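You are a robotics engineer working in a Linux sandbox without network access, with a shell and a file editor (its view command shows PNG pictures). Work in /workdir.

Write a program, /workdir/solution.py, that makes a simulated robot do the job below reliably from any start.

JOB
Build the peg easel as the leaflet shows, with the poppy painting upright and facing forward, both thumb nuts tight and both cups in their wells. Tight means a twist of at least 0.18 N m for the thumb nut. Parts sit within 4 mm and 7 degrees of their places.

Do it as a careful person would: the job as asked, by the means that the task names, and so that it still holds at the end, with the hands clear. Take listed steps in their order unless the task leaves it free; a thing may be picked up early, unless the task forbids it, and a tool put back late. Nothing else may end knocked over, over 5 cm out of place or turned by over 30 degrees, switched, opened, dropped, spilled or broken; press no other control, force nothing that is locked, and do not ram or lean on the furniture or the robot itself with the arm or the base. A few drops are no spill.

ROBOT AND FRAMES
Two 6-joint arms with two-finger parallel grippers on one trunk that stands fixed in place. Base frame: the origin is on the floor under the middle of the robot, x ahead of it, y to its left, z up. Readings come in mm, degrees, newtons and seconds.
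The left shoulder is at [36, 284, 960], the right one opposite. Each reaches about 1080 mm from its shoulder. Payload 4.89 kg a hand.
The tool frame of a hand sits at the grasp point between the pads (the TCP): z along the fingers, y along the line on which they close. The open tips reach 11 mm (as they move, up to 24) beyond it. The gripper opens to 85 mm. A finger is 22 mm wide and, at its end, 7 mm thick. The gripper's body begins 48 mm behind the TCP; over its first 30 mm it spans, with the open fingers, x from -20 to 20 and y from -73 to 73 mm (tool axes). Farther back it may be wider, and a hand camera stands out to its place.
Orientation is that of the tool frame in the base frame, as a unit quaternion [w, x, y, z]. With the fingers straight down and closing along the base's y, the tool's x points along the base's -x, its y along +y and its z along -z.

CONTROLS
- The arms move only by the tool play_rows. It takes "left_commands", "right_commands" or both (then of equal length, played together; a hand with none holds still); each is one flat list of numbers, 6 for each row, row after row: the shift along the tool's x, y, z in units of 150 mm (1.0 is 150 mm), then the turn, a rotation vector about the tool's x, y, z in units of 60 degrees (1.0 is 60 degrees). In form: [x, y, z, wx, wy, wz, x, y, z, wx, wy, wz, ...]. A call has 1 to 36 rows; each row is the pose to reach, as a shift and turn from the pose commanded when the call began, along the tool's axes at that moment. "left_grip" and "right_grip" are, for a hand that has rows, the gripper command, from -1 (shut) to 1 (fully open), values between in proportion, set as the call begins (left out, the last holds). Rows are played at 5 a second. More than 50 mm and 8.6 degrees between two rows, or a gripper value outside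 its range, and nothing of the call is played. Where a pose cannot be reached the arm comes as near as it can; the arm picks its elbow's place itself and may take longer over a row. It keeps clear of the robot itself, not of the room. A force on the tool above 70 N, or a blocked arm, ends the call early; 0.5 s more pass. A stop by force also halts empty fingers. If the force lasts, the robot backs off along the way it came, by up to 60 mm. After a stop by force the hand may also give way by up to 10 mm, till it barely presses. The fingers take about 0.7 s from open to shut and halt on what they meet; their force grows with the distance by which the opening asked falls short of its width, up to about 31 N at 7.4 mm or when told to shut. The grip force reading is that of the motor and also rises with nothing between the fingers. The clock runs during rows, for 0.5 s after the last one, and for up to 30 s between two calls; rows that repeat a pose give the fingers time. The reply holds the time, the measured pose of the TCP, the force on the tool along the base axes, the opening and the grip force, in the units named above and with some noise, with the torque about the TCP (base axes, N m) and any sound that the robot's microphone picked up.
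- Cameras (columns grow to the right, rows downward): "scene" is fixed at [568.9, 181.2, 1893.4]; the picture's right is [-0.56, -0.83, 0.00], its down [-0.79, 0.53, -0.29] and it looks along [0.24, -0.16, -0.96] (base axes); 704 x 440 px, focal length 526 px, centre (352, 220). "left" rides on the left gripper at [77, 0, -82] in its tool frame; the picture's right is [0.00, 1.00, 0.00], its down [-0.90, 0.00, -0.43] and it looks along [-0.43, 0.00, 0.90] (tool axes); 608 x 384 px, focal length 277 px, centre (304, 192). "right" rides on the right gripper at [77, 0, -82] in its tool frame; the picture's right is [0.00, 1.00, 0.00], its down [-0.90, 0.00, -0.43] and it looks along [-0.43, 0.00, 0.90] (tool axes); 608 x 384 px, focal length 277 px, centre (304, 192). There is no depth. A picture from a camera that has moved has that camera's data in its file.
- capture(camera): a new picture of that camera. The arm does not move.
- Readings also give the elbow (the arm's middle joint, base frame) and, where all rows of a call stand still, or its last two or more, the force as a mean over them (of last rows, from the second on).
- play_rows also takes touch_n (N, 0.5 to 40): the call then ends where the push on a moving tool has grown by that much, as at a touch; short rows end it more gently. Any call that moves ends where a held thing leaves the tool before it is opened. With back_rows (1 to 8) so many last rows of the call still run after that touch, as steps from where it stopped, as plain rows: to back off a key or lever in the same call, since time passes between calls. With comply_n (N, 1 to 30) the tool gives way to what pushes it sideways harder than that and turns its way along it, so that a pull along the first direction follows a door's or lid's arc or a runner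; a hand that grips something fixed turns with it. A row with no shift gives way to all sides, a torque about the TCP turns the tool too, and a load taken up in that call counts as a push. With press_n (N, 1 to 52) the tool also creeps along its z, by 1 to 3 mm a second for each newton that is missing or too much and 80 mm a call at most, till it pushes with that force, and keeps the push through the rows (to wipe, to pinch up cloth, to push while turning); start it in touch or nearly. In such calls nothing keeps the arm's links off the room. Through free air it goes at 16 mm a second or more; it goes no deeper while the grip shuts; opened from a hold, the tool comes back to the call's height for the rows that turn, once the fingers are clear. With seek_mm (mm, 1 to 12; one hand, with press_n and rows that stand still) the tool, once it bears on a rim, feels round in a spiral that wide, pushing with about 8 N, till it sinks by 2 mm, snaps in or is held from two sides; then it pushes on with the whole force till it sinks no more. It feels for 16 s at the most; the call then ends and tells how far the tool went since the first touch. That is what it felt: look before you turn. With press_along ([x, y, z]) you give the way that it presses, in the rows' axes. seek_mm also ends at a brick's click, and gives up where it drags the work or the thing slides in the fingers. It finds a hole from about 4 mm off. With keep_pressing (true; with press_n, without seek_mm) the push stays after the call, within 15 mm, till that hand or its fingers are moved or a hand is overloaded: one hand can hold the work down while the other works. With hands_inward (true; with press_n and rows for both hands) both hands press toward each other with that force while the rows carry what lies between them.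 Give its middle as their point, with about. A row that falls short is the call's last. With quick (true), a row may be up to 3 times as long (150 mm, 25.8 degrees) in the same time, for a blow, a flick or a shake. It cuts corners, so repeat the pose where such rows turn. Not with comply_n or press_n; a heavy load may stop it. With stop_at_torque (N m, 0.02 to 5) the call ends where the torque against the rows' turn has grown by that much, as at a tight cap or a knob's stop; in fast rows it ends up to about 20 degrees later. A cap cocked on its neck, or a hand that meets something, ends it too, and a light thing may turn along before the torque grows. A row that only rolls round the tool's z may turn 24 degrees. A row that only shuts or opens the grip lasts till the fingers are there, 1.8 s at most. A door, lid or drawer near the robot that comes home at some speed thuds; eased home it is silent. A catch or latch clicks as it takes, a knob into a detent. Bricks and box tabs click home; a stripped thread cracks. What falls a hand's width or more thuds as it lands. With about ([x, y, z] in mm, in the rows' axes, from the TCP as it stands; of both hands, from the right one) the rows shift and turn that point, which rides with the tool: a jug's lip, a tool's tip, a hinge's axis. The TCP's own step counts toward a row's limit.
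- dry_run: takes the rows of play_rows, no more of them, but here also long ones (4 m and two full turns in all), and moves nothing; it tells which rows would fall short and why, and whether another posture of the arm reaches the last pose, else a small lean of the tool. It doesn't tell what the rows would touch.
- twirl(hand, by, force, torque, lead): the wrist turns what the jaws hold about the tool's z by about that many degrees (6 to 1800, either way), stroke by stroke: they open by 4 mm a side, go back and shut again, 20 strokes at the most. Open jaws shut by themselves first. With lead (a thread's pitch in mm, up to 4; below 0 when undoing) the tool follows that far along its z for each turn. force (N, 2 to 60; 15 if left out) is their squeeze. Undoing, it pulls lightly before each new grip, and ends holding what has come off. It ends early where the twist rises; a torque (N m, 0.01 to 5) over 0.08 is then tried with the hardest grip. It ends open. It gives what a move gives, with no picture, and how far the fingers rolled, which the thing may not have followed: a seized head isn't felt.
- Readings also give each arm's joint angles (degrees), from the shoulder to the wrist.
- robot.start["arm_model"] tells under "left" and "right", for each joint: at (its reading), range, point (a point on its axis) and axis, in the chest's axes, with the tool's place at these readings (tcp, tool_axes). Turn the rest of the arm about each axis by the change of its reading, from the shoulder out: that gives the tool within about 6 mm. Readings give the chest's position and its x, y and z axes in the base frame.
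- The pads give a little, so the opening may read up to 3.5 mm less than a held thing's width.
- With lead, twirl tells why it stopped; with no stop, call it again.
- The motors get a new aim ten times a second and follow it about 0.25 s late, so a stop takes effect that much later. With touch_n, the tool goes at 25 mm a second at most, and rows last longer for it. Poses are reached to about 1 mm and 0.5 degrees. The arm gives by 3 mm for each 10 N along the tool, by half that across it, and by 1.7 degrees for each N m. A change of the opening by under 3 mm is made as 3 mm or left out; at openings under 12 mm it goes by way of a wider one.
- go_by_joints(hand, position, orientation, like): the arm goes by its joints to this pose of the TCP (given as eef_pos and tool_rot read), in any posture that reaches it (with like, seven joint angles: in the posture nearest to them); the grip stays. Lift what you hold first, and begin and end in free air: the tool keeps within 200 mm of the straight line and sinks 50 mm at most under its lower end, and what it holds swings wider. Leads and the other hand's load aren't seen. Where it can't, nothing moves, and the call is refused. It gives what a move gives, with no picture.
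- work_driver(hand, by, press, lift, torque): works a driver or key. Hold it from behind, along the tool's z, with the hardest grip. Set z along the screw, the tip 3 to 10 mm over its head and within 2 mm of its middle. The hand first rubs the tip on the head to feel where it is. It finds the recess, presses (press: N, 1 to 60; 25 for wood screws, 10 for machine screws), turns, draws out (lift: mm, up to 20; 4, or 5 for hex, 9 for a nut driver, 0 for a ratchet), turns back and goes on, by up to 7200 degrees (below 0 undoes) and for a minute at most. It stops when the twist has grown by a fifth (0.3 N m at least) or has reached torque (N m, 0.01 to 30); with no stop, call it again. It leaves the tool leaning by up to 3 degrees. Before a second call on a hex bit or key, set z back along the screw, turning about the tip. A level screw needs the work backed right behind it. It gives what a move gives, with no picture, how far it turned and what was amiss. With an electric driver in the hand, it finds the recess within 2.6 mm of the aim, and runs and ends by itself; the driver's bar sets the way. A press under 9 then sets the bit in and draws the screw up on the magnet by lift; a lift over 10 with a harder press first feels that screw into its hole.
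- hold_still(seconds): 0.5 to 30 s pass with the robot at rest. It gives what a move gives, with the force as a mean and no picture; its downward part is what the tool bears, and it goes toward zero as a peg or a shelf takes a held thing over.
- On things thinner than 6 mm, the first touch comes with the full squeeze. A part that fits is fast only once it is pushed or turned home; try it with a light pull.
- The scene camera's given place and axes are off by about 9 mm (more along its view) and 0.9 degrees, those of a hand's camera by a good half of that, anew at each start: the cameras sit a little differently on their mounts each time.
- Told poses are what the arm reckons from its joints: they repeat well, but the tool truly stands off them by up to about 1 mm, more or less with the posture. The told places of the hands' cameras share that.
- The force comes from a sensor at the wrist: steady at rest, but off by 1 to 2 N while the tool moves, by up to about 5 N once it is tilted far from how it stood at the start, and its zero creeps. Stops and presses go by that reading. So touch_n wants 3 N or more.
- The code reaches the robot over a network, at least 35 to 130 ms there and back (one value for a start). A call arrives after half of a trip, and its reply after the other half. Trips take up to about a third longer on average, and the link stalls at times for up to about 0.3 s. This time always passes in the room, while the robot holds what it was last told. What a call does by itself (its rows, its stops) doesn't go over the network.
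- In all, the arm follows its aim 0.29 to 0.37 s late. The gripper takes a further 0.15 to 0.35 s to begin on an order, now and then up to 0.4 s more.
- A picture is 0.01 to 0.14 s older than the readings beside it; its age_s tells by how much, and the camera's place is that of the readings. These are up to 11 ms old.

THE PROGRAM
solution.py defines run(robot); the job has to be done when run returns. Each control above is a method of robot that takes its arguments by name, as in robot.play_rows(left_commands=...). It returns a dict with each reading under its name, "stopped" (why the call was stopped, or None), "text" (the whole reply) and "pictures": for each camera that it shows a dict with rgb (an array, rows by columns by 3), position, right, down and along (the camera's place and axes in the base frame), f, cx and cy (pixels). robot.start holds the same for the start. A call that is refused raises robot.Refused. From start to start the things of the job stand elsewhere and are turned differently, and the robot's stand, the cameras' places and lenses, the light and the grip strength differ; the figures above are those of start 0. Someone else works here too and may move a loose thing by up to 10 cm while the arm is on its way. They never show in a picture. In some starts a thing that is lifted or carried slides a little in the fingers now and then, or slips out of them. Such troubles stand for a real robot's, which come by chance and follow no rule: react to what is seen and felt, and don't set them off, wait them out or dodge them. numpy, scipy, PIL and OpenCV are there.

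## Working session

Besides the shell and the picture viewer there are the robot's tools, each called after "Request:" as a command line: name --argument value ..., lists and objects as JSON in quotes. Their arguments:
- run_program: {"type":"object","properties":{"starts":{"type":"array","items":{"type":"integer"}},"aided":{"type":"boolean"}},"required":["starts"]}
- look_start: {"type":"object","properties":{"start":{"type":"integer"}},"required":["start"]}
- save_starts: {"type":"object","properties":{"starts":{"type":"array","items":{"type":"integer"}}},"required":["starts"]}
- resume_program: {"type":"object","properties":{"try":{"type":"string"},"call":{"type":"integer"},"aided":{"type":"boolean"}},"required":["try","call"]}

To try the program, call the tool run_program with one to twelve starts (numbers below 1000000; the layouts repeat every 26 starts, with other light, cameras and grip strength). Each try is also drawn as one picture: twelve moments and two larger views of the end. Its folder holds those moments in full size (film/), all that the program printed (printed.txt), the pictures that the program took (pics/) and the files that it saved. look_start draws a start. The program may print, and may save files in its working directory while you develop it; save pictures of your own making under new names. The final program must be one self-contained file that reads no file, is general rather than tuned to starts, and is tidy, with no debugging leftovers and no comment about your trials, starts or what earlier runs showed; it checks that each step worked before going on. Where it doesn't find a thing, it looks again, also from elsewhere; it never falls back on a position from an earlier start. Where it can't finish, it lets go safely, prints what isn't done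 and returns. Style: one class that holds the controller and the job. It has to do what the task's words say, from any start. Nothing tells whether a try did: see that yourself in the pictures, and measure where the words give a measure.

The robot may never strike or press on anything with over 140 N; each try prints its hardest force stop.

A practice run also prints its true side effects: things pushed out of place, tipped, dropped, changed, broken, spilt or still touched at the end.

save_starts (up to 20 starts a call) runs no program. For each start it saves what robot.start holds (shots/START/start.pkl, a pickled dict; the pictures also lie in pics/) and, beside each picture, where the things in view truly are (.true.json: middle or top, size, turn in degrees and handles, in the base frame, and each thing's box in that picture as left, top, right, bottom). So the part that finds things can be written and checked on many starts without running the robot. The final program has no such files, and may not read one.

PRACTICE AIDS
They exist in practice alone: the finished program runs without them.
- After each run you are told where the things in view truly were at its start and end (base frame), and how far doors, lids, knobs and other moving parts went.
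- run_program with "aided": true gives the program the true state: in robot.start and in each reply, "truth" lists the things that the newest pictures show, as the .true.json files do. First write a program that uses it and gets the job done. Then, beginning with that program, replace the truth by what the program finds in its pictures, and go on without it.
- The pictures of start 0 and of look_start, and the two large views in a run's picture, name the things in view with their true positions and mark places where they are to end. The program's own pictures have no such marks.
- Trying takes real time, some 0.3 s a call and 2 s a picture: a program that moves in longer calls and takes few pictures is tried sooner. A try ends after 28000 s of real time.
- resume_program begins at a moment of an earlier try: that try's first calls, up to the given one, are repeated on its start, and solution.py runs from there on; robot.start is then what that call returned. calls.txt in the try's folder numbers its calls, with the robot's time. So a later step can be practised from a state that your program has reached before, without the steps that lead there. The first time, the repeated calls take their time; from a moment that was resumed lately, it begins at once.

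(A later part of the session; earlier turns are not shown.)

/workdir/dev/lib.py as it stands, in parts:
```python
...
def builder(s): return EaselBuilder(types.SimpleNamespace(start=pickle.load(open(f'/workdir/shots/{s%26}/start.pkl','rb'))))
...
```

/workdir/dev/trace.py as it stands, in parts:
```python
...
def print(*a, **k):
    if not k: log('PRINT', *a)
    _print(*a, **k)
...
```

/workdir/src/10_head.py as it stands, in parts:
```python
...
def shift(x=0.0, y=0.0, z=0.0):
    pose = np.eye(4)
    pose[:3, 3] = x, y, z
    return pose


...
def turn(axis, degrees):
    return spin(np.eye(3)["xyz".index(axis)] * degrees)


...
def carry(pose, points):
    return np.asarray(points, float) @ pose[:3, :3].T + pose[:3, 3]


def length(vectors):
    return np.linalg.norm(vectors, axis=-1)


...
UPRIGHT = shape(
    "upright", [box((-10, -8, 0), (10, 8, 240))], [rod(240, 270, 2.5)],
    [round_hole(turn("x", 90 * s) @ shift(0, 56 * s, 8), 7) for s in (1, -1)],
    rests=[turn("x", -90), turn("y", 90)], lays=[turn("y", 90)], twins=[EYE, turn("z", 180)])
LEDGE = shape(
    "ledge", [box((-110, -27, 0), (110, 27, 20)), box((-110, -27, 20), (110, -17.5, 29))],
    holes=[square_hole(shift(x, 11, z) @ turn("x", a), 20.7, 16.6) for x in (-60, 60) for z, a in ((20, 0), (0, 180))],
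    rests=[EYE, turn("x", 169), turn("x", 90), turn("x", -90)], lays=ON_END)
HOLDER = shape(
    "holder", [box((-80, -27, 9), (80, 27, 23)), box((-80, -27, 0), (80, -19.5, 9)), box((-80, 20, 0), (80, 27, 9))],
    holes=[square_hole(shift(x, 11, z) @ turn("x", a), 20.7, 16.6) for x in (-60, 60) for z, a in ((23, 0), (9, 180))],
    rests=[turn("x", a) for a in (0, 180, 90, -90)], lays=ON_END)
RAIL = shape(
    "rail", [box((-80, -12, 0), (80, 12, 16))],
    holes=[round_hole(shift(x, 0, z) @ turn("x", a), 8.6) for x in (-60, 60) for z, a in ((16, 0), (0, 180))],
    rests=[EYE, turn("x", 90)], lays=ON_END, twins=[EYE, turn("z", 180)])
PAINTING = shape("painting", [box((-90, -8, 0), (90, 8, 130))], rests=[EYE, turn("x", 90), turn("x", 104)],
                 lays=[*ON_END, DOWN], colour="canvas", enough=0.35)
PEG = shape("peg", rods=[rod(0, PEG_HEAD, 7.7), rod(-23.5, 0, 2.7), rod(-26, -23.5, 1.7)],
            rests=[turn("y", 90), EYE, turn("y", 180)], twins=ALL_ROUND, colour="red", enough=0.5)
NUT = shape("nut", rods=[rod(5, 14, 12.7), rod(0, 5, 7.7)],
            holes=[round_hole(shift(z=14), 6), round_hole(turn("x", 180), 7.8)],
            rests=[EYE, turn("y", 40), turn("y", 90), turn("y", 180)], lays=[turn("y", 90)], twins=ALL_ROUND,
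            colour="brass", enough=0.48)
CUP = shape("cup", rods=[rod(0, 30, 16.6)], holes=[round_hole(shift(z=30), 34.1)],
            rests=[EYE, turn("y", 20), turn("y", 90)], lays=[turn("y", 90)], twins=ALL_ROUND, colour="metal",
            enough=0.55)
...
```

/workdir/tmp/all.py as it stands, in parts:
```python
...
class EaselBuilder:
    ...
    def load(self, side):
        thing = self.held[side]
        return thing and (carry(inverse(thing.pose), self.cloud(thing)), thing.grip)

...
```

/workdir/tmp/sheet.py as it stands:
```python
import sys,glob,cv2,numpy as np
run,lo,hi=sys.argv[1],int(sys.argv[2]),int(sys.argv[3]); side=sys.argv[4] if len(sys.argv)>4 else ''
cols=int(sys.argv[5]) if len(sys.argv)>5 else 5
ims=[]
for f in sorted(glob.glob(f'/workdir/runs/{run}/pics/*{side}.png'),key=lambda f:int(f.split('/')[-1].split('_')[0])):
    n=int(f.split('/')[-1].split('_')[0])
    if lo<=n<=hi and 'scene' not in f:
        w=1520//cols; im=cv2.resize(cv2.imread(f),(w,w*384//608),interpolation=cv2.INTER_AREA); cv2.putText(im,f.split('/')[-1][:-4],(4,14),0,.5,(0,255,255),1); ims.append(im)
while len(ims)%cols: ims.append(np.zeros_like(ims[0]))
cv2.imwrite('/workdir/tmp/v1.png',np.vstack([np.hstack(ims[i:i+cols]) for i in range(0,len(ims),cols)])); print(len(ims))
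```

Request:
run_program --starts '[5024,5025,5026,5027,5028,5029,5030,5031,5032,5033,5034,5035]' --aided false

```text
start 5024: the program ran to its end; ended at 2010 s after 1016 calls; force stops 0; side effects: none; picture: runs/084_start5024/film.png
truly, at the start (base frame, mm): easel base middle [866.0, -31.0, 770.0], turned 86.0 degrees; easel upright middle [813.0, 205.0, 754.0], turned -90.0 degrees; easel peg middle [659.0, 354.0, 749.0], turned -79.0 degrees; dipper cup middle [648.0, 286.0, 758.0], turned 81.0 degrees; easel upright middle [813.0, 149.0, 754.0], turned -90.0 degrees; easel peg middle [890.0, 393.0, 762.0], turned 146.0 degrees; dipper cup middle [709.0, -340.0, 761.0], turned 134.0 degrees; canvas ledge middle [810.0, -216.0, 760.0], turned 0.0 degrees; poppy field painting middle [810.0, -400.0, 811.0], turned 180.0 degrees; top canvas holder middle [855.0, -306.0, 757.0], turned 0.0 degrees; head rail middle [850.0, 265.0, 754.0], turned 0.0 degrees; thumb nut middle [803.0, 390.0, 753.0], turned 1.0 degrees; thumb nut middle [790.0, 313.0, 753.0], turned -125.0 degrees; ledge parts board middle [810.0, -305.0, 753.0], turned -90.0 degrees; upright parts board middle [810.0, 245.0, 758.0], turned -90.0 degrees
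truly, at the end (base frame, mm): easel base middle [756.0, -10.0, 770.0], turned 84.0 degrees; easel upright middle [714.0, -66.0, 892.0], turned 84.0 degrees; dipper cup middle [838.0, 26.0, 775.0], turned 149.0 degrees; easel upright middle [726.0, 54.0, 892.0], turned 84.0 degrees; dipper cup middle [829.0, -63.0, 775.0], turned 83.0 degrees; canvas ledge middle [742.0, -8.0, 838.0], turned 84.0 degrees; poppy field painting middle [733.0, -7.0, 908.0], turned 84.0 degrees; top canvas holder middle [713.0, -6.0, 973.0], turned 84.0 degrees; head rail middle [695.0, -4.0, 1002.0], turned -96.0 degrees; thumb nut middle [700.0, 56.0, 1017.0], turned 27.0 degrees; thumb nut middle [687.0, -63.0, 1017.0], turned 140.0 degrees
Setback: the upright is no longer where it was.
Setback: the left arm was stopped: stopped in row 4 (left hand): the held thing left the tool; the commanded pose is now the measured one.
Setback: the left arm was stopped: stopped in row 12 (left hand): the held thing left the tool; the commanded pose is now the measured one.
The easel is built.

start 5025: the program ran to its end; ended at 2125 s after 1013 calls; force stops 0; side effects: none; picture: runs/084_start5025/film.png
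truly, at the start (base frame, mm): easel base middle [861.0, 71.0, 770.0], turned -95.0 degrees; easel upright middle [863.0, 305.0, 754.0], turned -90.0 degrees; easel peg middle [737.0, 428.0, 754.0], turned -151.0 degrees; dipper cup middle [766.0, 382.0, 761.0], turned 77.0 degrees; easel upright middle [863.0, 249.0, 754.0], turned -90.0 degrees; easel peg middle [940.0, 481.0, 762.0], turned 79.0 degrees; dipper cup middle [794.0, -187.0, 761.0], turned -126.0 degrees; canvas ledge middle [868.0, -109.0, 760.0], turned 0.0 degrees; poppy field painting middle [866.0, -293.0, 811.0], turned 180.0 degrees; top canvas holder middle [912.0, -199.0, 757.0], turned 0.0 degrees; head rail middle [900.0, 365.0, 754.0], turned 0.0 degrees; thumb nut middle [735.0, 480.0, 751.0], turned 173.0 degrees; thumb nut middle [841.0, 412.0, 753.0], turned -47.0 degrees; upright parts board middle [860.0, 345.0, 758.0], turned -90.0 degrees
truly, at the end (base frame, mm): easel base middle [801.0, 90.0, 770.0], turned 98.0 degrees; easel upright middle [758.0, 144.0, 892.0], turned 98.0 degrees; easel peg middle [795.0, 28.0, 815.0], turned -81.0 degrees; dipper cup middle [885.0, 56.0, 775.0], turned 69.0 degrees; easel upright middle [774.0, 26.0, 892.0], turned 97.0 degrees; easel peg middle [778.0, 147.0, 815.0], turned 107.0 degrees; dipper cup middle [872.0, 146.0, 775.0], turned 122.0 degrees; canvas ledge middle [788.0, 88.0, 838.0], turned 98.0 degrees; poppy field painting middle [779.0, 87.0, 908.0], turned 98.0 degrees; top canvas holder middle [760.0, 84.0, 973.0], turned 98.0 degrees; head rail middle [741.0, 81.0, 1002.0], turned -82.0 degrees; thumb nut middle [731.0, 140.0, 1017.0], turned 70.0 degrees; thumb nut middle [748.0, 22.0, 1017.0], turned -173.0 degrees
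Setback: the left arm was stopped: stopped in row 11 (left hand): the held thing left the tool; the commanded pose is now the measured one.
Setback: the nut has left the fingers.
Setback: the nut has left the fingers.
The easel is built.

start 5026: the program ran to its end; ended at 3082 s after 1354 calls; force stops 0; side effects: none; picture: runs/084_start5026/film.png
truly, at the start (base frame, mm): easel base middle [819.0, -130.0, 770.0], turned -90.0 degrees; easel upright middle [816.0, 106.0, 754.0], turned -84.0 degrees; easel peg middle [853.0, 240.0, 772.0], turned -84.0 degrees; dipper cup middle [702.0, 160.0, 761.0], turned -84.0 degrees; easel upright middle [821.0, 50.0, 754.0], turned -84.0 degrees; easel peg middle [802.0, 224.0, 754.0], turned -97.0 degrees; dipper cup middle [657.0, -403.0, 761.0], turned -136.0 degrees; canvas ledge middle [786.0, -305.0, 760.0], turned 3.0 degrees; poppy field painting middle [797.0, -489.0, 811.0], turned -177.0 degrees; top canvas holder middle [836.0, -392.0, 757.0], turned 3.0 degrees; head rail middle [847.0, 169.0, 754.0], turned 6.0 degrees; thumb nut middle [813.0, 282.0, 751.0], turned 143.0 degrees; thumb nut middle [754.0, 266.0, 753.0], turned 178.0 degrees; ledge parts board middle [791.0, -394.0, 753.0], turned -87.0 degrees; upright parts board middle [809.0, 146.0, 758.0], turned -84.0 degrees
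truly, at the end (base frame, mm): easel base middle [759.0, -127.0, 770.0], turned 76.0 degrees; easel upright middle [740.0, -61.0, 892.0], turned 75.0 degrees; dipper cup middle [847.0, -103.0, 775.0], turned 6.0 degrees; easel upright middle [710.0, -176.0, 892.0], turned 75.0 degrees; dipper cup middle [824.0, -190.0, 775.0], turned 165.0 degrees; canvas ledge middle [746.0, -124.0, 838.0], turned 76.0 degrees; poppy field painting middle [738.0, -121.0, 908.0], turned 76.0 degrees; top canvas holder middle [719.0, -117.0, 973.0], turned 76.0 degrees; head rail middle [701.0, -113.0, 1002.0], turned -104.0 degrees; thumb nut middle [685.0, -170.0, 1017.0], turned 80.0 degrees; thumb nut middle [714.0, -54.0, 1017.0], turned 167.0 degrees; ledge parts board middle [791.0, -394.0, 753.0], turned -87.0 degrees
Setback: the left arm was stopped: stopped in row 7 (left hand): the held thing left the tool; the commanded pose is now the measured one.
Setback: the right arm was stopped: stopped in row 1 (left hand): the held thing left the tool; the commanded pose is now the measured one.
Setback: the left arm was stopped: stopped in row 13 (left hand): the held thing left the tool; the commanded pose is now the measured one.
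Setback: the nut is no longer where it was.
Setback: the fingers missed the nut.
Setback: the nut is no longer where it was.
Setback: the left arm was stopped: stopped in row 9 (left hand): the held thing left the tool; the commanded pose is now the measured one.
Setback: the left arm was stopped: stopped in row 5 (left hand): the held thing left the tool; the commanded pose is now the measured one.
Setback: the nut has left the fingers.
Setback: the left arm was stopped: stopped in row 1 (left hand): the held thing left the tool; the commanded pose is now the measured one.
The easel is built.

start 5027: the program ran to its end; ended at 2304 s after 1126 calls; force stops 0; side effects: none; picture: runs/084_start5027/film.png
truly, at the start (base frame, mm): easel base middle [847.0, -71.0, 770.0], turned -91.0 degrees; easel upright middle [813.0, 155.0, 754.0], turned -90.0 degrees; easel peg middle [896.0, 334.0, 762.0], turned -146.0 degrees; dipper cup middle [705.0, 220.0, 761.0], turned -90.0 degrees; easel upright middle [813.0, 99.0, 754.0], turned -90.0 degrees; easel peg middle [893.0, 247.0, 754.0], turned -87.0 degrees; dipper cup middle [683.0, -320.0, 761.0], turned 179.0 degrees; canvas ledge middle [792.0, -252.0, 760.0], turned -1.0 degrees; poppy field painting middle [790.0, -436.0, 811.0], turned 179.0 degrees; top canvas holder middle [836.0, -342.0, 757.0], turned -1.0 degrees; head rail middle [650.0, 272.0, 752.0], turned 82.0 degrees; thumb nut middle [823.0, 253.0, 753.0], turned -112.0 degrees; thumb nut middle [843.0, 341.0, 747.0], turned -82.0 degrees; ledge parts board middle [791.0, -341.0, 753.0], turned -91.0 degrees; upright parts board middle [810.0, 195.0, 758.0], turned -90.0 degrees
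truly, at the end (base frame, mm): easel base middle [759.0, -61.0, 770.0], turned 81.0 degrees; easel upright middle [733.0, 4.0, 892.0], turned 81.0 degrees; dipper cup middle [844.0, -29.0, 775.0], turned 156.0 degrees; easel upright middle [714.0, -114.0, 892.0], turned 81.0 degrees; dipper cup middle [829.0, -118.0, 775.0], turned 110.0 degrees; canvas ledge middle [746.0, -59.0, 838.0], turned 81.0 degrees; poppy field painting middle [737.0, -57.0, 908.0], turned 81.0 degrees; top canvas holder middle [717.0, -55.0, 973.0], turned 81.0 degrees; head rail middle [699.0, -52.0, 1002.0], turned -99.0 degrees; thumb nut middle [688.0, -110.0, 1017.0], turned 112.0 degrees; thumb nut middle [707.0, 8.0, 1017.0], turned 33.0 degrees; ledge parts board middle [791.0, -341.0, 753.0], turned -91.0 degrees
Setback: the upright has left the fingers.
Setback: the left arm was stopped: stopped in row 20 (left hand): the held thing left the tool; the commanded pose is now the measured one.
Setback: the left arm was stopped: stopped in row 9 (left hand): the held thing left the tool; the commanded pose is now the measured one.
The easel is built.

start 5028: the program ran to its end; ended at 1794 s after 894 calls; force stops 0; side effects: none; picture: runs/084_start5028/film.png
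truly, at the start (base frame, mm): easel base middle [876.0, -24.0, 770.0], turned -4.0 degrees; easel upright middle [863.0, 205.0, 754.0], turned -90.0 degrees; easel peg middle [824.0, 331.0, 754.0], turned -88.0 degrees; dipper cup middle [713.0, 259.0, 761.0], turned -78.0 degrees; easel upright middle [863.0, 149.0, 754.0], turned -90.0 degrees; easel peg middle [883.0, 391.0, 762.0], turned 128.0 degrees; dipper cup middle [721.0, -272.0, 761.0], turned 81.0 degrees; canvas ledge middle [859.0, -198.0, 760.0], turned 2.0 degrees; poppy field painting middle [864.0, -382.0, 811.0], turned -178.0 degrees; top canvas holder middle [906.0, -287.0, 757.0], turned 2.0 degrees; head rail middle [900.0, 265.0, 754.0], turned 0.0 degrees; thumb nut middle [968.0, 384.0, 747.0], turned -79.0 degrees; thumb nut middle [760.0, 382.0, 750.0], turned 139.0 degrees; upright parts board middle [860.0, 245.0, 758.0], turned -90.0 degrees; ledge parts board middle [861.0, -287.0, 753.0], turned -88.0 degrees
truly, at the end (base frame, mm): easel base middle [801.0, -5.0, 770.0], turned 88.0 degrees; easel upright middle [768.0, 56.0, 892.0], turned 87.0 degrees; dipper cup middle [881.0, 37.0, 775.0], turned 176.0 degrees; easel upright middle [763.0, -64.0, 892.0], turned 87.0 degrees; dipper cup middle [878.0, -53.0, 775.0], turned -163.0 degrees; canvas ledge middle [788.0, -4.0, 838.0], turned 88.0 degrees; poppy field painting middle [779.0, -4.0, 908.0], turned 88.0 degrees; top canvas holder middle [760.0, -4.0, 973.0], turned 88.0 degrees; head rail middle [741.0, -3.0, 1002.0], turned -92.0 degrees; thumb nut middle [742.0, 57.0, 1017.0], turned -111.0 degrees; thumb nut middle [737.0, -63.0, 1017.0], turned -63.0 degrees
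The easel is built.

start 5029: the program ran to its end; ended at 1812 s after 876 calls; force stops 0; side effects: none; picture: runs/084_start5029/film.png
truly, at the start (base frame, mm): easel base middle [832.0, -27.0, 770.0], turned -90.0 degrees; easel upright middle [813.0, 205.0, 754.0], turned -90.0 degrees; easel peg middle [870.0, 305.0, 754.0], turned -79.0 degrees; dipper cup middle [690.0, 269.0, 761.0], turned -143.0 degrees; easel upright middle [813.0, 149.0, 754.0], turned -90.0 degrees; easel peg middle [845.0, 368.0, 754.0], turned -111.0 degrees; dipper cup middle [692.0, -294.0, 761.0], turned 56.0 degrees; canvas ledge middle [781.0, -213.0, 760.0], turned 6.0 degrees; poppy field painting middle [800.0, -396.0, 811.0], turned -174.0 degrees; top canvas holder middle [835.0, -298.0, 757.0], turned 6.0 degrees; head rail middle [850.0, 265.0, 754.0], turned 0.0 degrees; thumb nut middle [702.0, 327.0, 753.0], turned -106.0 degrees; thumb nut middle [915.0, 383.0, 750.0], turned -51.0 degrees; upright parts board middle [810.0, 245.0, 758.0], turned -90.0 degrees; ledge parts board middle [790.0, -301.0, 753.0], turned -84.0 degrees
truly, at the end (base frame, mm): easel base middle [758.0, -9.0, 770.0], turned 87.0 degrees; easel upright middle [726.0, 53.0, 892.0], turned 86.0 degrees; dipper cup middle [839.0, 33.0, 775.0], turned 110.0 degrees; easel upright middle [720.0, -67.0, 892.0], turned 86.0 degrees; dipper cup middle [834.0, -58.0, 775.0], turned 172.0 degrees; canvas ledge middle [745.0, -8.0, 838.0], turned 87.0 degrees; poppy field painting middle [736.0, -8.0, 908.0], turned 87.0 degrees; top canvas holder middle [717.0, -7.0, 973.0], turned 87.0 degrees; head rail middle [698.0, -5.0, 1002.0], turned -93.0 degrees;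 thumb nut middle [694.0, -65.0, 1017.0], turned 89.0 degrees; thumb nut middle [700.0, 54.0, 1017.0], turned 108.0 degrees; ledge parts board middle [790.0, -301.0, 753.0], turned -84.0 degrees
Setback: the fingers met something on their way to the upright.
The easel is built.

start 5030: the program ran to its end; ended at 2221 s after 1106 calls; force stops 0; side effects: none; picture: runs/084_start5030/film.png
truly, at the start (base frame, mm): easel base middle [876.0, -131.0, 770.0], turned 9.0 degrees; easel upright middle [926.0, 102.0, 754.0], turned -87.0 degrees; easel peg middle [920.0, 219.0, 754.0], turned -106.0 degrees; dipper cup middle [815.0, 162.0, 761.0], turned -87.0 degrees; easel upright middle [929.0, 46.0, 754.0], turned -87.0 degrees; easel peg middle [780.0, 203.0, 754.0], turned 103.0 degrees; dipper cup middle [784.0, -401.0, 761.0], turned 95.0 degrees; canvas ledge middle [920.0, -313.0, 760.0], turned 1.0 degrees; poppy field painting middle [924.0, -497.0, 811.0], turned -179.0 degrees; top canvas holder middle [920.0, -397.0, 757.0], turned -1.0 degrees; head rail middle [960.0, 164.0, 754.0], turned 3.0 degrees; thumb nut middle [797.0, 261.0, 753.0], turned 3.0 degrees; thumb nut middle [927.0, 279.0, 750.0], turned 69.0 degrees; upright parts board middle [921.0, 142.0, 758.0], turned -87.0 degrees
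truly, at the end (base frame, mm): easel base middle [830.0, -117.0, 770.0], turned 78.0 degrees; easel upright middle [808.0, -51.0, 892.0], turned 77.0 degrees; dipper cup middle [917.0, -90.0, 775.0], turned 4.0 degrees; easel upright middle [783.0, -168.0, 892.0], turned 77.0 degrees; dipper cup middle [897.0, -178.0, 775.0], turned -146.0 degrees; canvas ledge middle [818.0, -114.0, 838.0], turned 78.0 degrees; poppy field painting middle [809.0, -113.0, 908.0], turned 78.0 degrees; top canvas holder middle [790.0, -108.0, 973.0], turned 78.0 degrees; head rail middle [772.0, -105.0, 1002.0], turned -102.0 degrees; thumb nut middle [758.0, -163.0, 1017.0], turned -143.0 degrees; thumb nut middle [783.0, -45.0, 1017.0], turned 44.0 degrees
Setback: the left arm was stopped: it leant on something.
Setback: the ledge is no longer where it was.
Setback: the holder has left the fingers.
The easel is built.

start 5031: the program ran to its end; ended at 2023 s after 1021 calls; force stops 0; side effects: none; picture: runs/084_start5031/film.png
truly, at the start (base frame, mm): easel base middle [830.0, 65.0, 770.0], turned -85.0 degrees; easel upright middle [813.0, 305.0, 754.0], turned -90.0 degrees; easel peg middle [732.0, 390.0, 754.0], turned -36.0 degrees; dipper cup middle [649.0, 430.0, 759.0], turned 38.0 degrees; easel upright middle [813.0, 249.0, 754.0], turned -90.0 degrees; easel peg middle [710.0, 473.0, 754.0], turned -17.0 degrees; dipper cup middle [661.0, -168.0, 761.0], turned -178.0 degrees; canvas ledge middle [804.0, -114.0, 760.0], turned -1.0 degrees; poppy field painting middle [800.0, -298.0, 811.0], turned 179.0 degrees; top canvas holder middle [847.0, -205.0, 757.0], turned -1.0 degrees; head rail middle [850.0, 365.0, 754.0], turned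 0.0 degrees; thumb nut middle [820.0, 429.0, 753.0], turned -176.0 degrees; thumb nut middle [858.0, 491.0, 747.0], turned 138.0 degrees; upright parts board middle [810.0, 345.0, 758.0], turned -90.0 degrees; ledge parts board middle [802.0, -203.0, 753.0], turned -91.0 degrees
truly, at the end (base frame, mm): easel base middle [760.0, 93.0, 770.0], turned 99.0 degrees; easel upright middle [716.0, 146.0, 892.0], turned 98.0 degrees; dipper cup middle [845.0, 60.0, 775.0], turned 63.0 degrees; easel upright middle [734.0, 28.0, 892.0], turned 98.0 degrees; dipper cup middle [831.0, 149.0, 775.0], turned 82.0 degrees; canvas ledge middle [747.0, 90.0, 838.0], turned 99.0 degrees; poppy field painting middle [738.0, 89.0, 908.0], turned 99.0 degrees; top canvas holder middle [719.0, 87.0, 973.0], turned 99.0 degrees; head rail middle [700.0, 84.0, 1002.0], turned -81.0 degrees; thumb nut middle [708.0, 24.0, 1017.0], turned 102.0 degrees; thumb nut middle [690.0, 142.0, 1017.0], turned -41.0 degrees
Setback: the left arm was stopped: stopped in row 7 (left hand): the held thing left the tool; the commanded pose is now the measured one.
The easel is built.

start 5032: the program ran to its end; ended at 1966 s after 945 calls; force stops 0; side effects: none; picture: runs/084_start5032/film.png
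truly, at the start (base frame, mm): easel base middle [880.0, -30.0, 770.0], turned 83.0 degrees; easel upright middle [863.0, 205.0, 754.0], turned -90.0 degrees; easel peg middle [751.0, 393.0, 762.0], turned -162.0 degrees; dipper cup middle [779.0, 271.0, 761.0], turned 105.0 degrees; easel upright middle [863.0, 149.0, 754.0], turned -90.0 degrees; easel peg middle [797.0, 391.0, 762.0], turned -82.0 degrees; dipper cup middle [799.0, -326.0, 761.0], turned -92.0 degrees; canvas ledge middle [868.0, -214.0, 760.0], turned 1.0 degrees; poppy field painting middle [871.0, -398.0, 811.0], turned -179.0 degrees; top canvas holder middle [715.0, -173.0, 755.0], turned 93.0 degrees; head rail middle [900.0, 265.0, 754.0], turned 0.0 degrees; thumb nut middle [905.0, 385.0, 747.0], turned 151.0 degrees; thumb nut middle [968.0, 380.0, 751.0], turned 90.0 degrees; ledge parts board middle [869.0, -303.0, 753.0], turned -89.0 degrees; upright parts board middle [860.0, 245.0, 758.0], turned -90.0 degrees
truly, at the end (base frame, mm): easel base middle [799.0, -9.0, 770.0], turned 86.0 degrees; easel upright middle [768.0, 53.0, 892.0], turned 85.0 degrees; dipper cup middle [880.0, 32.0, 775.0], turned -3.0 degrees; easel upright middle [760.0, -66.0, 892.0], turned 85.0 degrees; dipper cup middle [874.0, -58.0, 775.0], turned -111.0 degrees; canvas ledge middle [786.0, -7.0, 838.0], turned 86.0 degrees; poppy field painting middle [777.0, -8.0, 908.0], turned 86.0 degrees; top canvas holder middle [758.0, -6.0, 973.0], turned 86.0 degrees; head rail middle [739.0, -5.0, 1002.0], turned -94.0 degrees; thumb nut middle [734.0, -64.0, 1017.0], turned 38.0 degrees; thumb nut middle [742.0, 55.0, 1017.0], turned -94.0 degrees
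The easel is built.

start 5033: the program ran to its end; ended at 1781 s after 895 calls; force stops 0; side effects: none; picture: runs/084_start5033/film.png
truly, at the start (base frame, mm): easel base middle [811.0, -126.0, 770.0], turned -92.0 degrees; easel upright middle [813.0, 105.0, 754.0], turned -90.0 degrees; easel peg middle [761.0, 366.0, 748.0], turned 89.0 degrees; dipper cup middle [653.0, 212.0, 759.0], turned 34.0 degrees; easel upright middle [813.0, 49.0, 754.0], turned -90.0 degrees; easel peg middle [877.0, 283.0, 762.0], turned -165.0 degrees; dipper cup middle [668.0, -422.0, 759.0], turned -154.0 degrees; canvas ledge middle [835.0, -309.0, 760.0], turned -3.0 degrees; poppy field painting middle [824.0, -492.0, 811.0], turned 177.0 degrees; top canvas holder middle [874.0, -401.0, 757.0], turned -3.0 degrees; head rail middle [850.0, 165.0, 754.0], turned 0.0 degrees; thumb nut middle [797.0, 283.0, 747.0], turned -31.0 degrees; thumb nut middle [712.0, 294.0, 747.0], turned 57.0 degrees; ledge parts board middle [829.0, -398.0, 753.0], turned -93.0 degrees; upright parts board middle [810.0, 145.0, 758.0], turned -90.0 degrees
truly, at the end (base frame, mm): easel base middle [757.0, -115.0, 770.0], turned 75.0 degrees; easel upright middle [738.0, -48.0, 892.0], turned 75.0 degrees; dipper cup middle [844.0, -92.0, 775.0], turned 2.0 degrees; easel upright middle [706.0, -164.0, 892.0], turned 75.0 degrees; dipper cup middle [821.0, -179.0, 775.0], turned -151.0 degrees; canvas ledge middle [744.0, -112.0, 838.0], turned 75.0 degrees; poppy field painting middle [735.0, -108.0, 908.0], turned 75.0 degrees; top canvas holder middle [716.0, -105.0, 973.0], turned 75.0 degrees; head rail middle [698.0, -100.0, 1002.0], turned -105.0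 degrees; thumb nut middle [712.0, -41.0, 1017.0], turned -160.0 degrees; thumb nut middle [681.0, -157.0, 1017.0], turned -154.0 degrees
Setback: the fingers missed the upright.
The easel is built.

start 5034: the program ran to its end; ended at 1964 s after 984 calls; force stops 0; side effects: none; picture: runs/084_start5034/film.png
truly, at the start (base frame, mm): easel base middle [919.0, -130.0, 770.0], turned -90.0 degrees; easel upright middle [913.0, 105.0, 754.0], turned -90.0 degrees; easel peg middle [764.0, 290.0, 762.0], turned -35.0 degrees; dipper cup middle [805.0, 170.0, 761.0], turned -90.0 degrees; easel upright middle [913.0, 49.0, 754.0], turned -90.0 degrees; easel peg middle [889.0, 287.0, 762.0], turned 15.0 degrees; dipper cup middle [765.0, -309.0, 759.0], turned 117.0 degrees; canvas ledge middle [922.0, -303.0, 760.0], turned 3.0 degrees; poppy field painting middle [931.0, -487.0, 811.0], turned -177.0 degrees; top canvas holder middle [971.0, -391.0, 757.0], turned 3.0 degrees; head rail middle [950.0, 165.0, 754.0], turned 0.0 degrees; thumb nut middle [809.0, 222.0, 753.0], turned -52.0 degrees; thumb nut middle [952.0, 293.0, 747.0], turned -143.0 degrees
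truly, at the end (base frame, mm): easel base middle [829.0, -115.0, 770.0], turned 77.0 degrees; easel upright middle [781.0, -165.0, 892.0], turned 77.0 degrees; dipper cup middle [916.0, -88.0, 775.0], turned 2.0 degrees; easel upright middle [808.0, -49.0, 892.0], turned 77.0 degrees; dipper cup middle [896.0, -176.0, 775.0], turned 43.0 degrees; canvas ledge middle [816.0, -112.0, 838.0], turned 77.0 degrees; poppy field painting middle [808.0, -109.0, 908.0], turned 77.0 degrees; top canvas holder middle [789.0, -106.0, 973.0], turned 77.0 degrees; head rail middle [770.0, -102.0, 1002.0], turned -103.0 degrees; thumb nut middle [782.0, -43.0, 1017.0], turned 120.0 degrees; thumb nut middle [756.0, -159.0, 1017.0], turned 140.0 degrees
The easel is built.

start 5035: the program ran to its end; ended at 1749 s after 842 calls; force stops 0; side effects: none; picture: runs/084_start5035/film.png
truly, at the start (base frame, mm): easel base middle [779.0, -72.0, 770.0], turned -93.0 degrees; easel upright middle [813.0, 155.0, 754.0], turned -90.0 degrees; easel peg middle [686.0, 268.0, 754.0], turned -18.0 degrees; dipper cup middle [705.0, 220.0, 761.0], turned -90.0 degrees; easel upright middle [813.0, 99.0, 754.0], turned -90.0 degrees; easel peg middle [771.0, 278.0, 754.0], turned -131.0 degrees; dipper cup middle [685.0, -361.0, 761.0], turned -54.0 degrees; canvas ledge middle [740.0, -248.0, 760.0], turned 172.0 degrees; poppy field painting middle [810.0, -450.0, 811.0], turned -180.0 degrees; top canvas holder middle [809.0, -340.0, 757.0], turned 3.0 degrees; head rail middle [850.0, 215.0, 754.0], turned 0.0 degrees; thumb nut middle [679.0, 339.0, 747.0], turned -85.0 degrees; thumb nut middle [865.0, 340.0, 747.0], turned -43.0 degrees; ledge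 parts board middle [810.0, -355.0, 753.0], turned -90.0 degrees; upright parts board middle [810.0, 195.0, 758.0], turned -90.0 degrees
truly, at the end (base frame, mm): easel base middle [758.0, -59.0, 770.0], turned 81.0 degrees; easel upright middle [732.0, 6.0, 892.0], turned 80.0 degrees; dipper cup middle [843.0, -26.0, 775.0], turned 156.0 degrees; easel upright middle [714.0, -113.0, 892.0], turned 80.0 degrees; dipper cup middle [829.0, -115.0, 775.0], turned -110.0 degrees; canvas ledge middle [745.0, -57.0, 838.0], turned 81.0 degrees; poppy field painting middle [736.0, -57.0, 908.0], turned 81.0 degrees; top canvas holder middle [718.0, -53.0, 973.0], turned 81.0 degrees; head rail middle [699.0, -50.0, 1002.0], turned -99.0 degrees; thumb nut middle [689.0, -109.0, 1017.0], turned 72.0 degrees; thumb nut middle [707.0, 10.0, 1017.0], turned -68.0 degrees; ledge parts board middle [810.0, -355.0, 753.0], turned -90.0 degrees
The easel is built.
```

```bash
cd /workdir; export OMP_NUM_THREADS=1 OPENBLAS_NUM_THREADS=1; grep -n "NUT_TORQUES =" -B1 -A1 src/10_head.py; cat > tmp/judge.py <<'E'
exec(open('/workdir/dev/lib.py').read())
D={
5024:"756 -10 770 84|u 714 -66 892 84|c 838 26 775 0|u 726 54 892 84|c 829 -63 775 0|l 742 -8 838 84|p 733 -7 908 84|h 713 -6 973 84|r 695 -4 1002 -96|n 700 56 1017 0|n 687 -63 1017 0",
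5025:"801 90 770 98|u 758 144 892 98|g 795 28 815 0|c 885 56 775 0|u 774 26 892 97|g 778 147 815 0|c 872 146 775 0|l 788 88 838 98|p 779 87 908 98|h 760 84 973 98|r 741 81 1002 -82|n 731 140 1017 0|n 748 22 1017 0",
5026:"759 -127 770 76|u 740 -61 892 75|c 847 -103 775 0|u 710 -176 892 75|c 824 -190 775 0|l 746 -124 838 76|p 738 -121 908 76|h 719 -117 973 76|r 701 -113 1002 -104|n 685 -170 1017 0|n 714 -54 1017 0",
5027:"759 -61 770 81|u 733 4 892 81|c 844 -29 775 0|u 714 -114 892 81|c 829 -118 775 0|l 746 -59 838 81|p 737 -57 908 81|h 717 -55 973 81|r 699 -52 1002 -99|n 688 -110 1017 0|n 707 8 1017 0",
5028:"801 -5 770 88|u 768 56 892 87|c 881 37 775 0|u 763 -64 892 87|c 878 -53 775 0|l 788 -4 838 88|p 779 -4 908 88|h 760 -4 973 88|r 741 -3 1002 -92|n 742 57 1017 0|n 737 -63 1017 0",
5029:"758 -9 770 87|u 726 53 892 86|c 839 33 775 0|u 720 -67 892 86|c 834 -58 775 0|l 745 -8 838 87|p 736 -8 908 87|h 717 -7 973 87|r 698 -5 1002 -93|n 694 -65 1017 0|n 700 54 1017 0",
5030:"830 -117 770 78|u 808 -51 892 77|c 917 -90 775 0|u 783 -168 892 77|c 897 -178 775 0|l 818 -114 838 78|p 809 -113 908 78|h 790 -108 973 78|r 772 -105 1002 -102|n 758 -163 1017 0|n 783 -45 1017 0",
5031:"760 93 770 99|u 716 146 892 98|c 845 60 775 0|u 734 28 892 98|c 831 149 775 0|l 747 90 838 99|p 738 89 908 99|h 719 87 973 99|r 700 84 1002 -81|n 708 24 1017 0|n 690 142 1017 0",
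5032:"799 -9 770 86|u 768 53 892 85|c 880 32 775 0|u 760 -66 892 85|c 874 -58 775 0|l 786 -7 838 86|p 777 -8 908 86|h 758 -6 973 86|r 739 -5 1002 -94|n 734 -64 1017 0|n 742 55 1017 0",
5033:"757 -115 770 75|u 738 -48 892 75|c 844 -92 775 0|u 706 -164 892 75|c 821 -179 775 0|l 744 -112 838 75|p 735 -108 908 75|h 716 -105 973 75|r 698 -100 1002 -105|n 712 -41 1017 0|n 681 -157 1017 0",
5034:"829 -115 770 77|u 781 -165 892 77|c 916 -88 775 0|u 808 -49 892 77|c 896 -176 775 0|l 816 -112 838 77|p 808 -109 908 77|h 789 -106 973 77|r 770 -102 1002 -103|n 782 -43 1017 0|n 756 -159 1017 0",
5035:"758 -59 770 81|u 732 6 892 80|c 843 -26 775 0|u 714 -113 892 80|c 829 -115 775 0|l 745 -57 838 81|p 736 -57 908 81|h 718 -53 973 81|r 699 -50 1002 -99|n 689 -109 1017 0|n 707 10 1017 0"}
M=dict(u=UPRIGHT,c=CUP,l=LEDGE,p=PAINTING,h=HOLDER,r=RAIL,n=NUT,g=PEG); b=builder(0)
for s,d in D.items():
    base,*parts=d.split('|'); x,y,z,yaw=map(float,base.split()); B=shift(x,y,740)@turn('z',yaw); out=[]
    for p in parts:
        k,*v=p.split(); v=np.array(v,float)
        out.append(f"{k}{min(length(carry(B@t.seat,t.model.middle)-v[:3]) for t in b.tasks if t.model is M[k]):.1f}")
    print(s,*out)
E
python3 tmp/judge.py; ls runs/084_start5030/ runs/084_start5030/film; grep -vc "play_rows$\|capture$" runs/084_start5030/calls.txt;  grep -v "play_rows$\|capture$" runs/084_start5030/calls.txt | head -5; ls runs/084_start5030/pics | grep json | head -2; cat runs/084_start5030/pics/$(ls runs/084_start5030/pics | grep json | head -1)
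```

```text
338-THREAD_LENGTH, THREAD_PITCH = 7.0, 1.0
339:NUT_TORQUES = 0.27, 0.24, 0.22
340-PEG_OPENING, NUT_OPENING, LEDGE_OPENING = 13, 34, 68
5024 u0.8 c0.9 u1.4 c0.4 l1.7 p2.0 h2.0 r2.7 n0.8 n1.3
5025 u0.6 g0.9 c0.4 u0.6 g0.6 c0.7 l0.7 p1.0 h0.5 r2.1 n0.9 n0.2
5026 u1.0 c1.2 u0.8 c0.4 l0.9 p1.0 h0.4 r1.1 n0.5 n0.5
5027 u0.7 c0.5 u1.2 c0.6 l0.7 p1.3 h1.4 r2.1 n0.8 n0.4
5028 u0.3 c0.2 u0.8 c0.3 l0.8 p0.9 h0.6 r1.4 n0.7 n0.2
5029 u0.3 c1.2 u0.3 c0.1 l0.7 p0.9 h0.4 r1.7 n1.1 n0.6
5030 u0.2 c1.1 u0.4 c0.8 l0.6 p0.7 h0.7 r0.7 n0.9 n1.1
5031 u0.8 c0.9 u0.7 c0.9 l1.2 p1.3 h0.6 r2.1 n0.4 n0.7
5032 u0.4 c1.6 u0.5 c1.4 l1.3 p1.0 h0.4 r1.5 n1.0 n0.5
5033 u0.6 c0.5 u1.5 c0.3 l1.0 p2.1 h1.4 r2.4 n0.8 n0.8
5034 u0.6 c0.9 u0.5 c0.8 l0.9 p1.3 h0.5 r1.9 n0.5 n0.9
5035 u0.7 c0.9 u0.3 c0.9 l0.7 p1.7 h1.0 r1.1 n1.5 n0.7
runs/084_start5030/:
calls.txt
film
film.png
pics
printed.txt
solution.py

runs/084_start5030/film:
00_0s.png
01_80s.png
02_151s.png
03_217s.png
04_335s.png
05_528s.png
06_813s.png
07_1060s.png
08_1308s.png
09_1537s.png
10_1899s.png
11_2221s.png
2
774 1536.7 s twirl
927 1856.7 s twirl
000_left.json
000_right.json
{"position": [514.5, 174.3, 1103.8], "right": [0.0004, 1.0, -0.0015], "down": [0.9022, 0.0003, 0.4314], "along": [0.4314, -0.0015, -0.9022], "f": 277.4, "cx": 304.0, "cy": 192.0, "age_s": 0.042}
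```

View /workdir/runs/084_start5030/film.png

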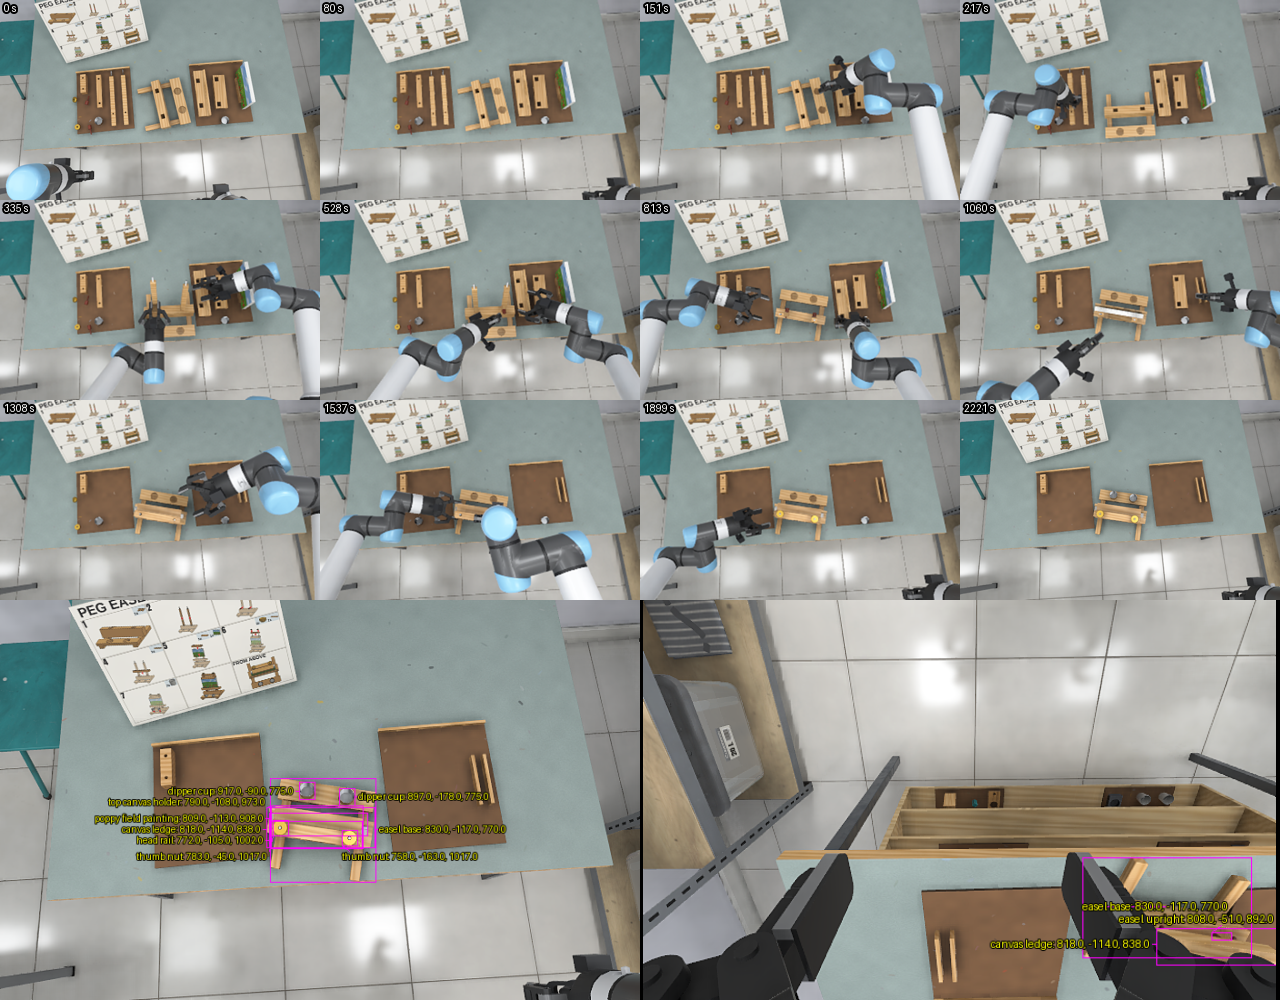

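```bash
cd /workdir; grep -l "leant" runs/*/log.txt runs/*/printed.txt 2>/dev/null | sort | tail -12; grep -h -B4 -A1 "leant" runs/0[6-8]*/log.txt | cut -c1-330 | tail -50; grep -n "ARM_BALLS" -A8 src/10_head.py | head -30; ls runs/084_start5030/pics | grep png | sort -n | awk -F_ '$1<470' | tr '\n' ' '
```

```text
runs/028_start15/log.txt
runs/029_start15/log.txt
runs/035_start45/log.txt
runs/036_start60/log.txt
runs/036_start60/printed.txt
runs/084_start5030/printed.txt
286:ARM_BALLS = np.array([(1 - t, t, -1, 1, 0, 100) for t in (0.3, 0.5, 0.7, 0.85, 1)]
287-                     + [(0, 1 - t, t, 0, 0, min(102 - 48 * t, 92)) for t in np.linspace(0, 1, 10)]
288-                     + [(0, 0, 1 - t, t, 0, 66) for t in (-0.2, 0.3, 0.65, 1)]
289-                     + [(0, 0, 0, 1 - t, t, 64) for t in (-0.25, 0.5)])
290-
291-
292-def finger_mask(gap, lens, picture):
293-    """Where a hand's picture shows its own fingers."""
294-    y, z = gap / 2, tip(gap)
000_left.png 000_right.png 000_scene.png 004_left.png 006_left.png 009_left.png 011_left.png 015_left.png 017_left.png 021_right.png 024_right.png 026_right.png 029_right.png 033_right.png 035_right.png 039_left.png 043_left.png 045_left.png 048_left.png 050_left.png 053_left.png 057_right.png 059_right.png 062_right.png 064_right.png 068_right.png 070_right.png 073_right.png 076_right.png 081_right.png 096_right.png 098_right.png 100_left.png 104_left.png 109_left.png 114_left.png 120_left.png 124_left.png 125_right.png 130_left.png 131_right.png 135_left.png 136_right.png 139_left.png 140_right.png 142_left.png 143_right.png 145_left.png 146_right.png 152_right.png 155_right.png 160_left.png 162_left.png 165_left.png 171_left.png 174_left.png 178_left.png 179_right.png 185_left.png 186_right.png 190_left.png 191_right.png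 194_left.png 195_right.png 197_left.png 198_right.png 201_left.png 202_right.png 205_left.png 206_right.png 213_left.png 214_right.png 217_left.png 218_right.png 220_left.png 221_right.png 224_left.png 225_right.png 229_left.png 230_right.png 239_right.png 242_right.png 247_left.png 249_left.png 251_left.png 254_left.png 258_left.png 262_left.png 267_left.png 273_left.png 275_left.png 276_right.png 281_left.png 282_right.png 286_left.png 287_right.png 289_left.png 290_right.png 292_left.png 293_right.png 297_right.png 299_right.png 312_right.png 318_right.png 322_left.png 325_left.png 328_left.png 332_left.png 337_left.png 340_left.png 344_left.png 345_right.png 352_left.png 353_right.png 356_left.png 357_right.png 360_left.png 361_right.png 363_left.png 364_right.png 366_left.png 367_right.png 373_left.png 376_left.png 389_left.png 394_left.png 399_right.png 403_right.png 409_right.png 423_right.png 427_right.png 431_left.png 436_right.png 439_left.png 442_left.png 445_right.png 449_right.png 454_right.png 456_right.png 462_right.png 469_right.png 
```

```bash
cd /workdir; grep -h "leant" runs/0[23]*/log.txt | cut -c1-420 | head -8; python3 - <<'E'
import json,glob
L=[l.split() for l in open('/workdir/runs/084_start5030/calls.txt') if l.split()[0].isdigit()]
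caps=[(int(l[0]),float(l[1])) for l in L if l[3]=='capture']
fs=[f for f in sorted(glob.glob('/workdir/runs/084_start5030/pics/*.json'),key=lambda f:int(f.split('/')[-1].split('_')[0])) if '/000_' not in f]
for (c,t),f in zip(caps,fs):
    n=int(f.split('/')[-1].split('_')[0])
    if 362<n<475:
        s=json.load(open(f)); print(c,t,f.split('/')[-1],s['position'],[round(v,2) for v in s['along']])
E
python3 tmp/sheet.py 084_start5030 373 470 "" 4
```

```text
[282]     r  {'touch_n': 6} pos [864.2 270.1 801.7] F [ 3.4  1.9 -1.3] T [-0.07  0.23  0.12] gap 22.9  {'the right forearm leant on something, up to 62 N': '', 'hardest press of base, trunk or arm so far': '62 N'}
[283]     r  {'right_grip': -1.0} pos [864.2 270.1 802.2] F [ 3.3  1.7 -1.6] T [-0.02  0.21  0.11] gap 0.0  {'the right forearm leant on something, up to 65 N': '', 'hardest press of base, trunk or arm so far': '65 N'}
[0] {'stopped': None, 'text': "t: 579.6\nleft_eef_pos: [498.7, 470.0, 1042.6]\nleft_tool_rot: [0.001, 0.002, 1.0, -0.001]\nleft_force: [-0.2, 1.9, 0.3]\nleft_torque: [-0.26, -0.04, -0.01]\nleft_finger_gap: 85.1\nleft_gripper_force: 0.1\nleft_joint angles: [-24.1, -7.7, 0.0, 112.1, 104.3, 89.9, -24.3]\nleft_elbow: [11.1, 389.9, 1381.0]\nright_eef_pos: [863.9, 269.9, 801.6]\nright_tool_rot: [0.441, -0.336, 0.814, 0.176
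[785]     r  {'touch_n': 21} pos [875.5 -57.  802.4] F [-3.3  2.4 16.9] T [ 0.07  0.04 -0.09] gap 33.7  {'the right forearm leant on something, up to 23 N': ''}
[855] SETBACK in travel : the right arm was stopped: the arm leant on something
[855] PRINT Setback: the right arm was stopped: the arm leant on something.
[856] SETBACK in recover : the right arm was stopped: the arm leant on something
[856] PRINT Setback: the right arm was stopped: the arm leant on something.
323 613.9 363_left.json [886.5, -20.7, 887.0] [-0.41, -0.67, -0.61]
324 614.0 364_right.json [783.2, -269.6, 886.2] [0.17, 0.94, -0.31]
326 616.0 366_left.json [898.1, -21.8, 885.1] [-0.43, -0.67, -0.61]
327 616.0 367_right.json [783.2, -269.6, 886.2] [0.17, 0.94, -0.31]
332 624.2 373_left.json [879.8, 45.5, 941.5] [-0.41, -0.71, -0.57]
335 630.3 376_left.json [684.2, 15.6, 908.4] [0.72, -0.6, -0.34]
347 663.5 389_left.json [818.1, 76.4, 903.0] [0.16, -0.93, -0.34]
352 674.5 394_left.json [810.6, -196.6, 981.8] [0.1, 0.56, -0.82]
357 687.0 399_right.json [670.4, -275.8, 962.2] [0.44, 0.37, -0.82]
360 691.8 403_right.json [907.8, -286.0, 981.1] [-0.44, 0.38, -0.82]
366 706.3 409_right.json [748.6, -13.8, 856.9] [-0.02, -0.83, -0.56]
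379 731.9 423_right.json [895.5, -243.2, 997.2] [-0.28, 0.49, -0.82]
383 740.4 427_right.json [696.0, -19.0, 965.8] [0.44, -0.37, -0.82]
387 748.6 431_left.json [639.3, -143.2, 1112.7] [0.54, 0.2, -0.82]
392 762.5 436_right.json [606.9, -154.9, 1089.2] [0.54, 0.19, -0.82]
395 768.9 439_left.json [843.2, 114.6, 915.5] [-0.16, -0.89, -0.42]
397 771.6 442_left.json [911.7, 122.1, 835.7] [-0.5, -0.87, -0.0]
400 778.3 445_right.json [752.3, -333.4, 914.5] [0.16, 0.89, -0.42]
404 788.9 449_right.json [698.6, -30.0, 916.1] [0.46, -0.78, -0.42]
409 799.3 454_right.json [849.2, -196.4, 970.7] [0.1, -0.56, -0.82]
411 803.2 456_right.json [939.0, -443.5, 970.7] [-0.28, 0.5, -0.82]
416 813.9 462_right.json [680.2, -318.0, 855.1] [0.83, 0.01, -0.56]
423 831.7 469_right.json [849.4, -239.4, 1003.3] [-0.06, 0.33, -0.94]
427 839.6 473_right.json [697.5, -33.6, 971.7] [0.44, -0.37, -0.82]
20
```

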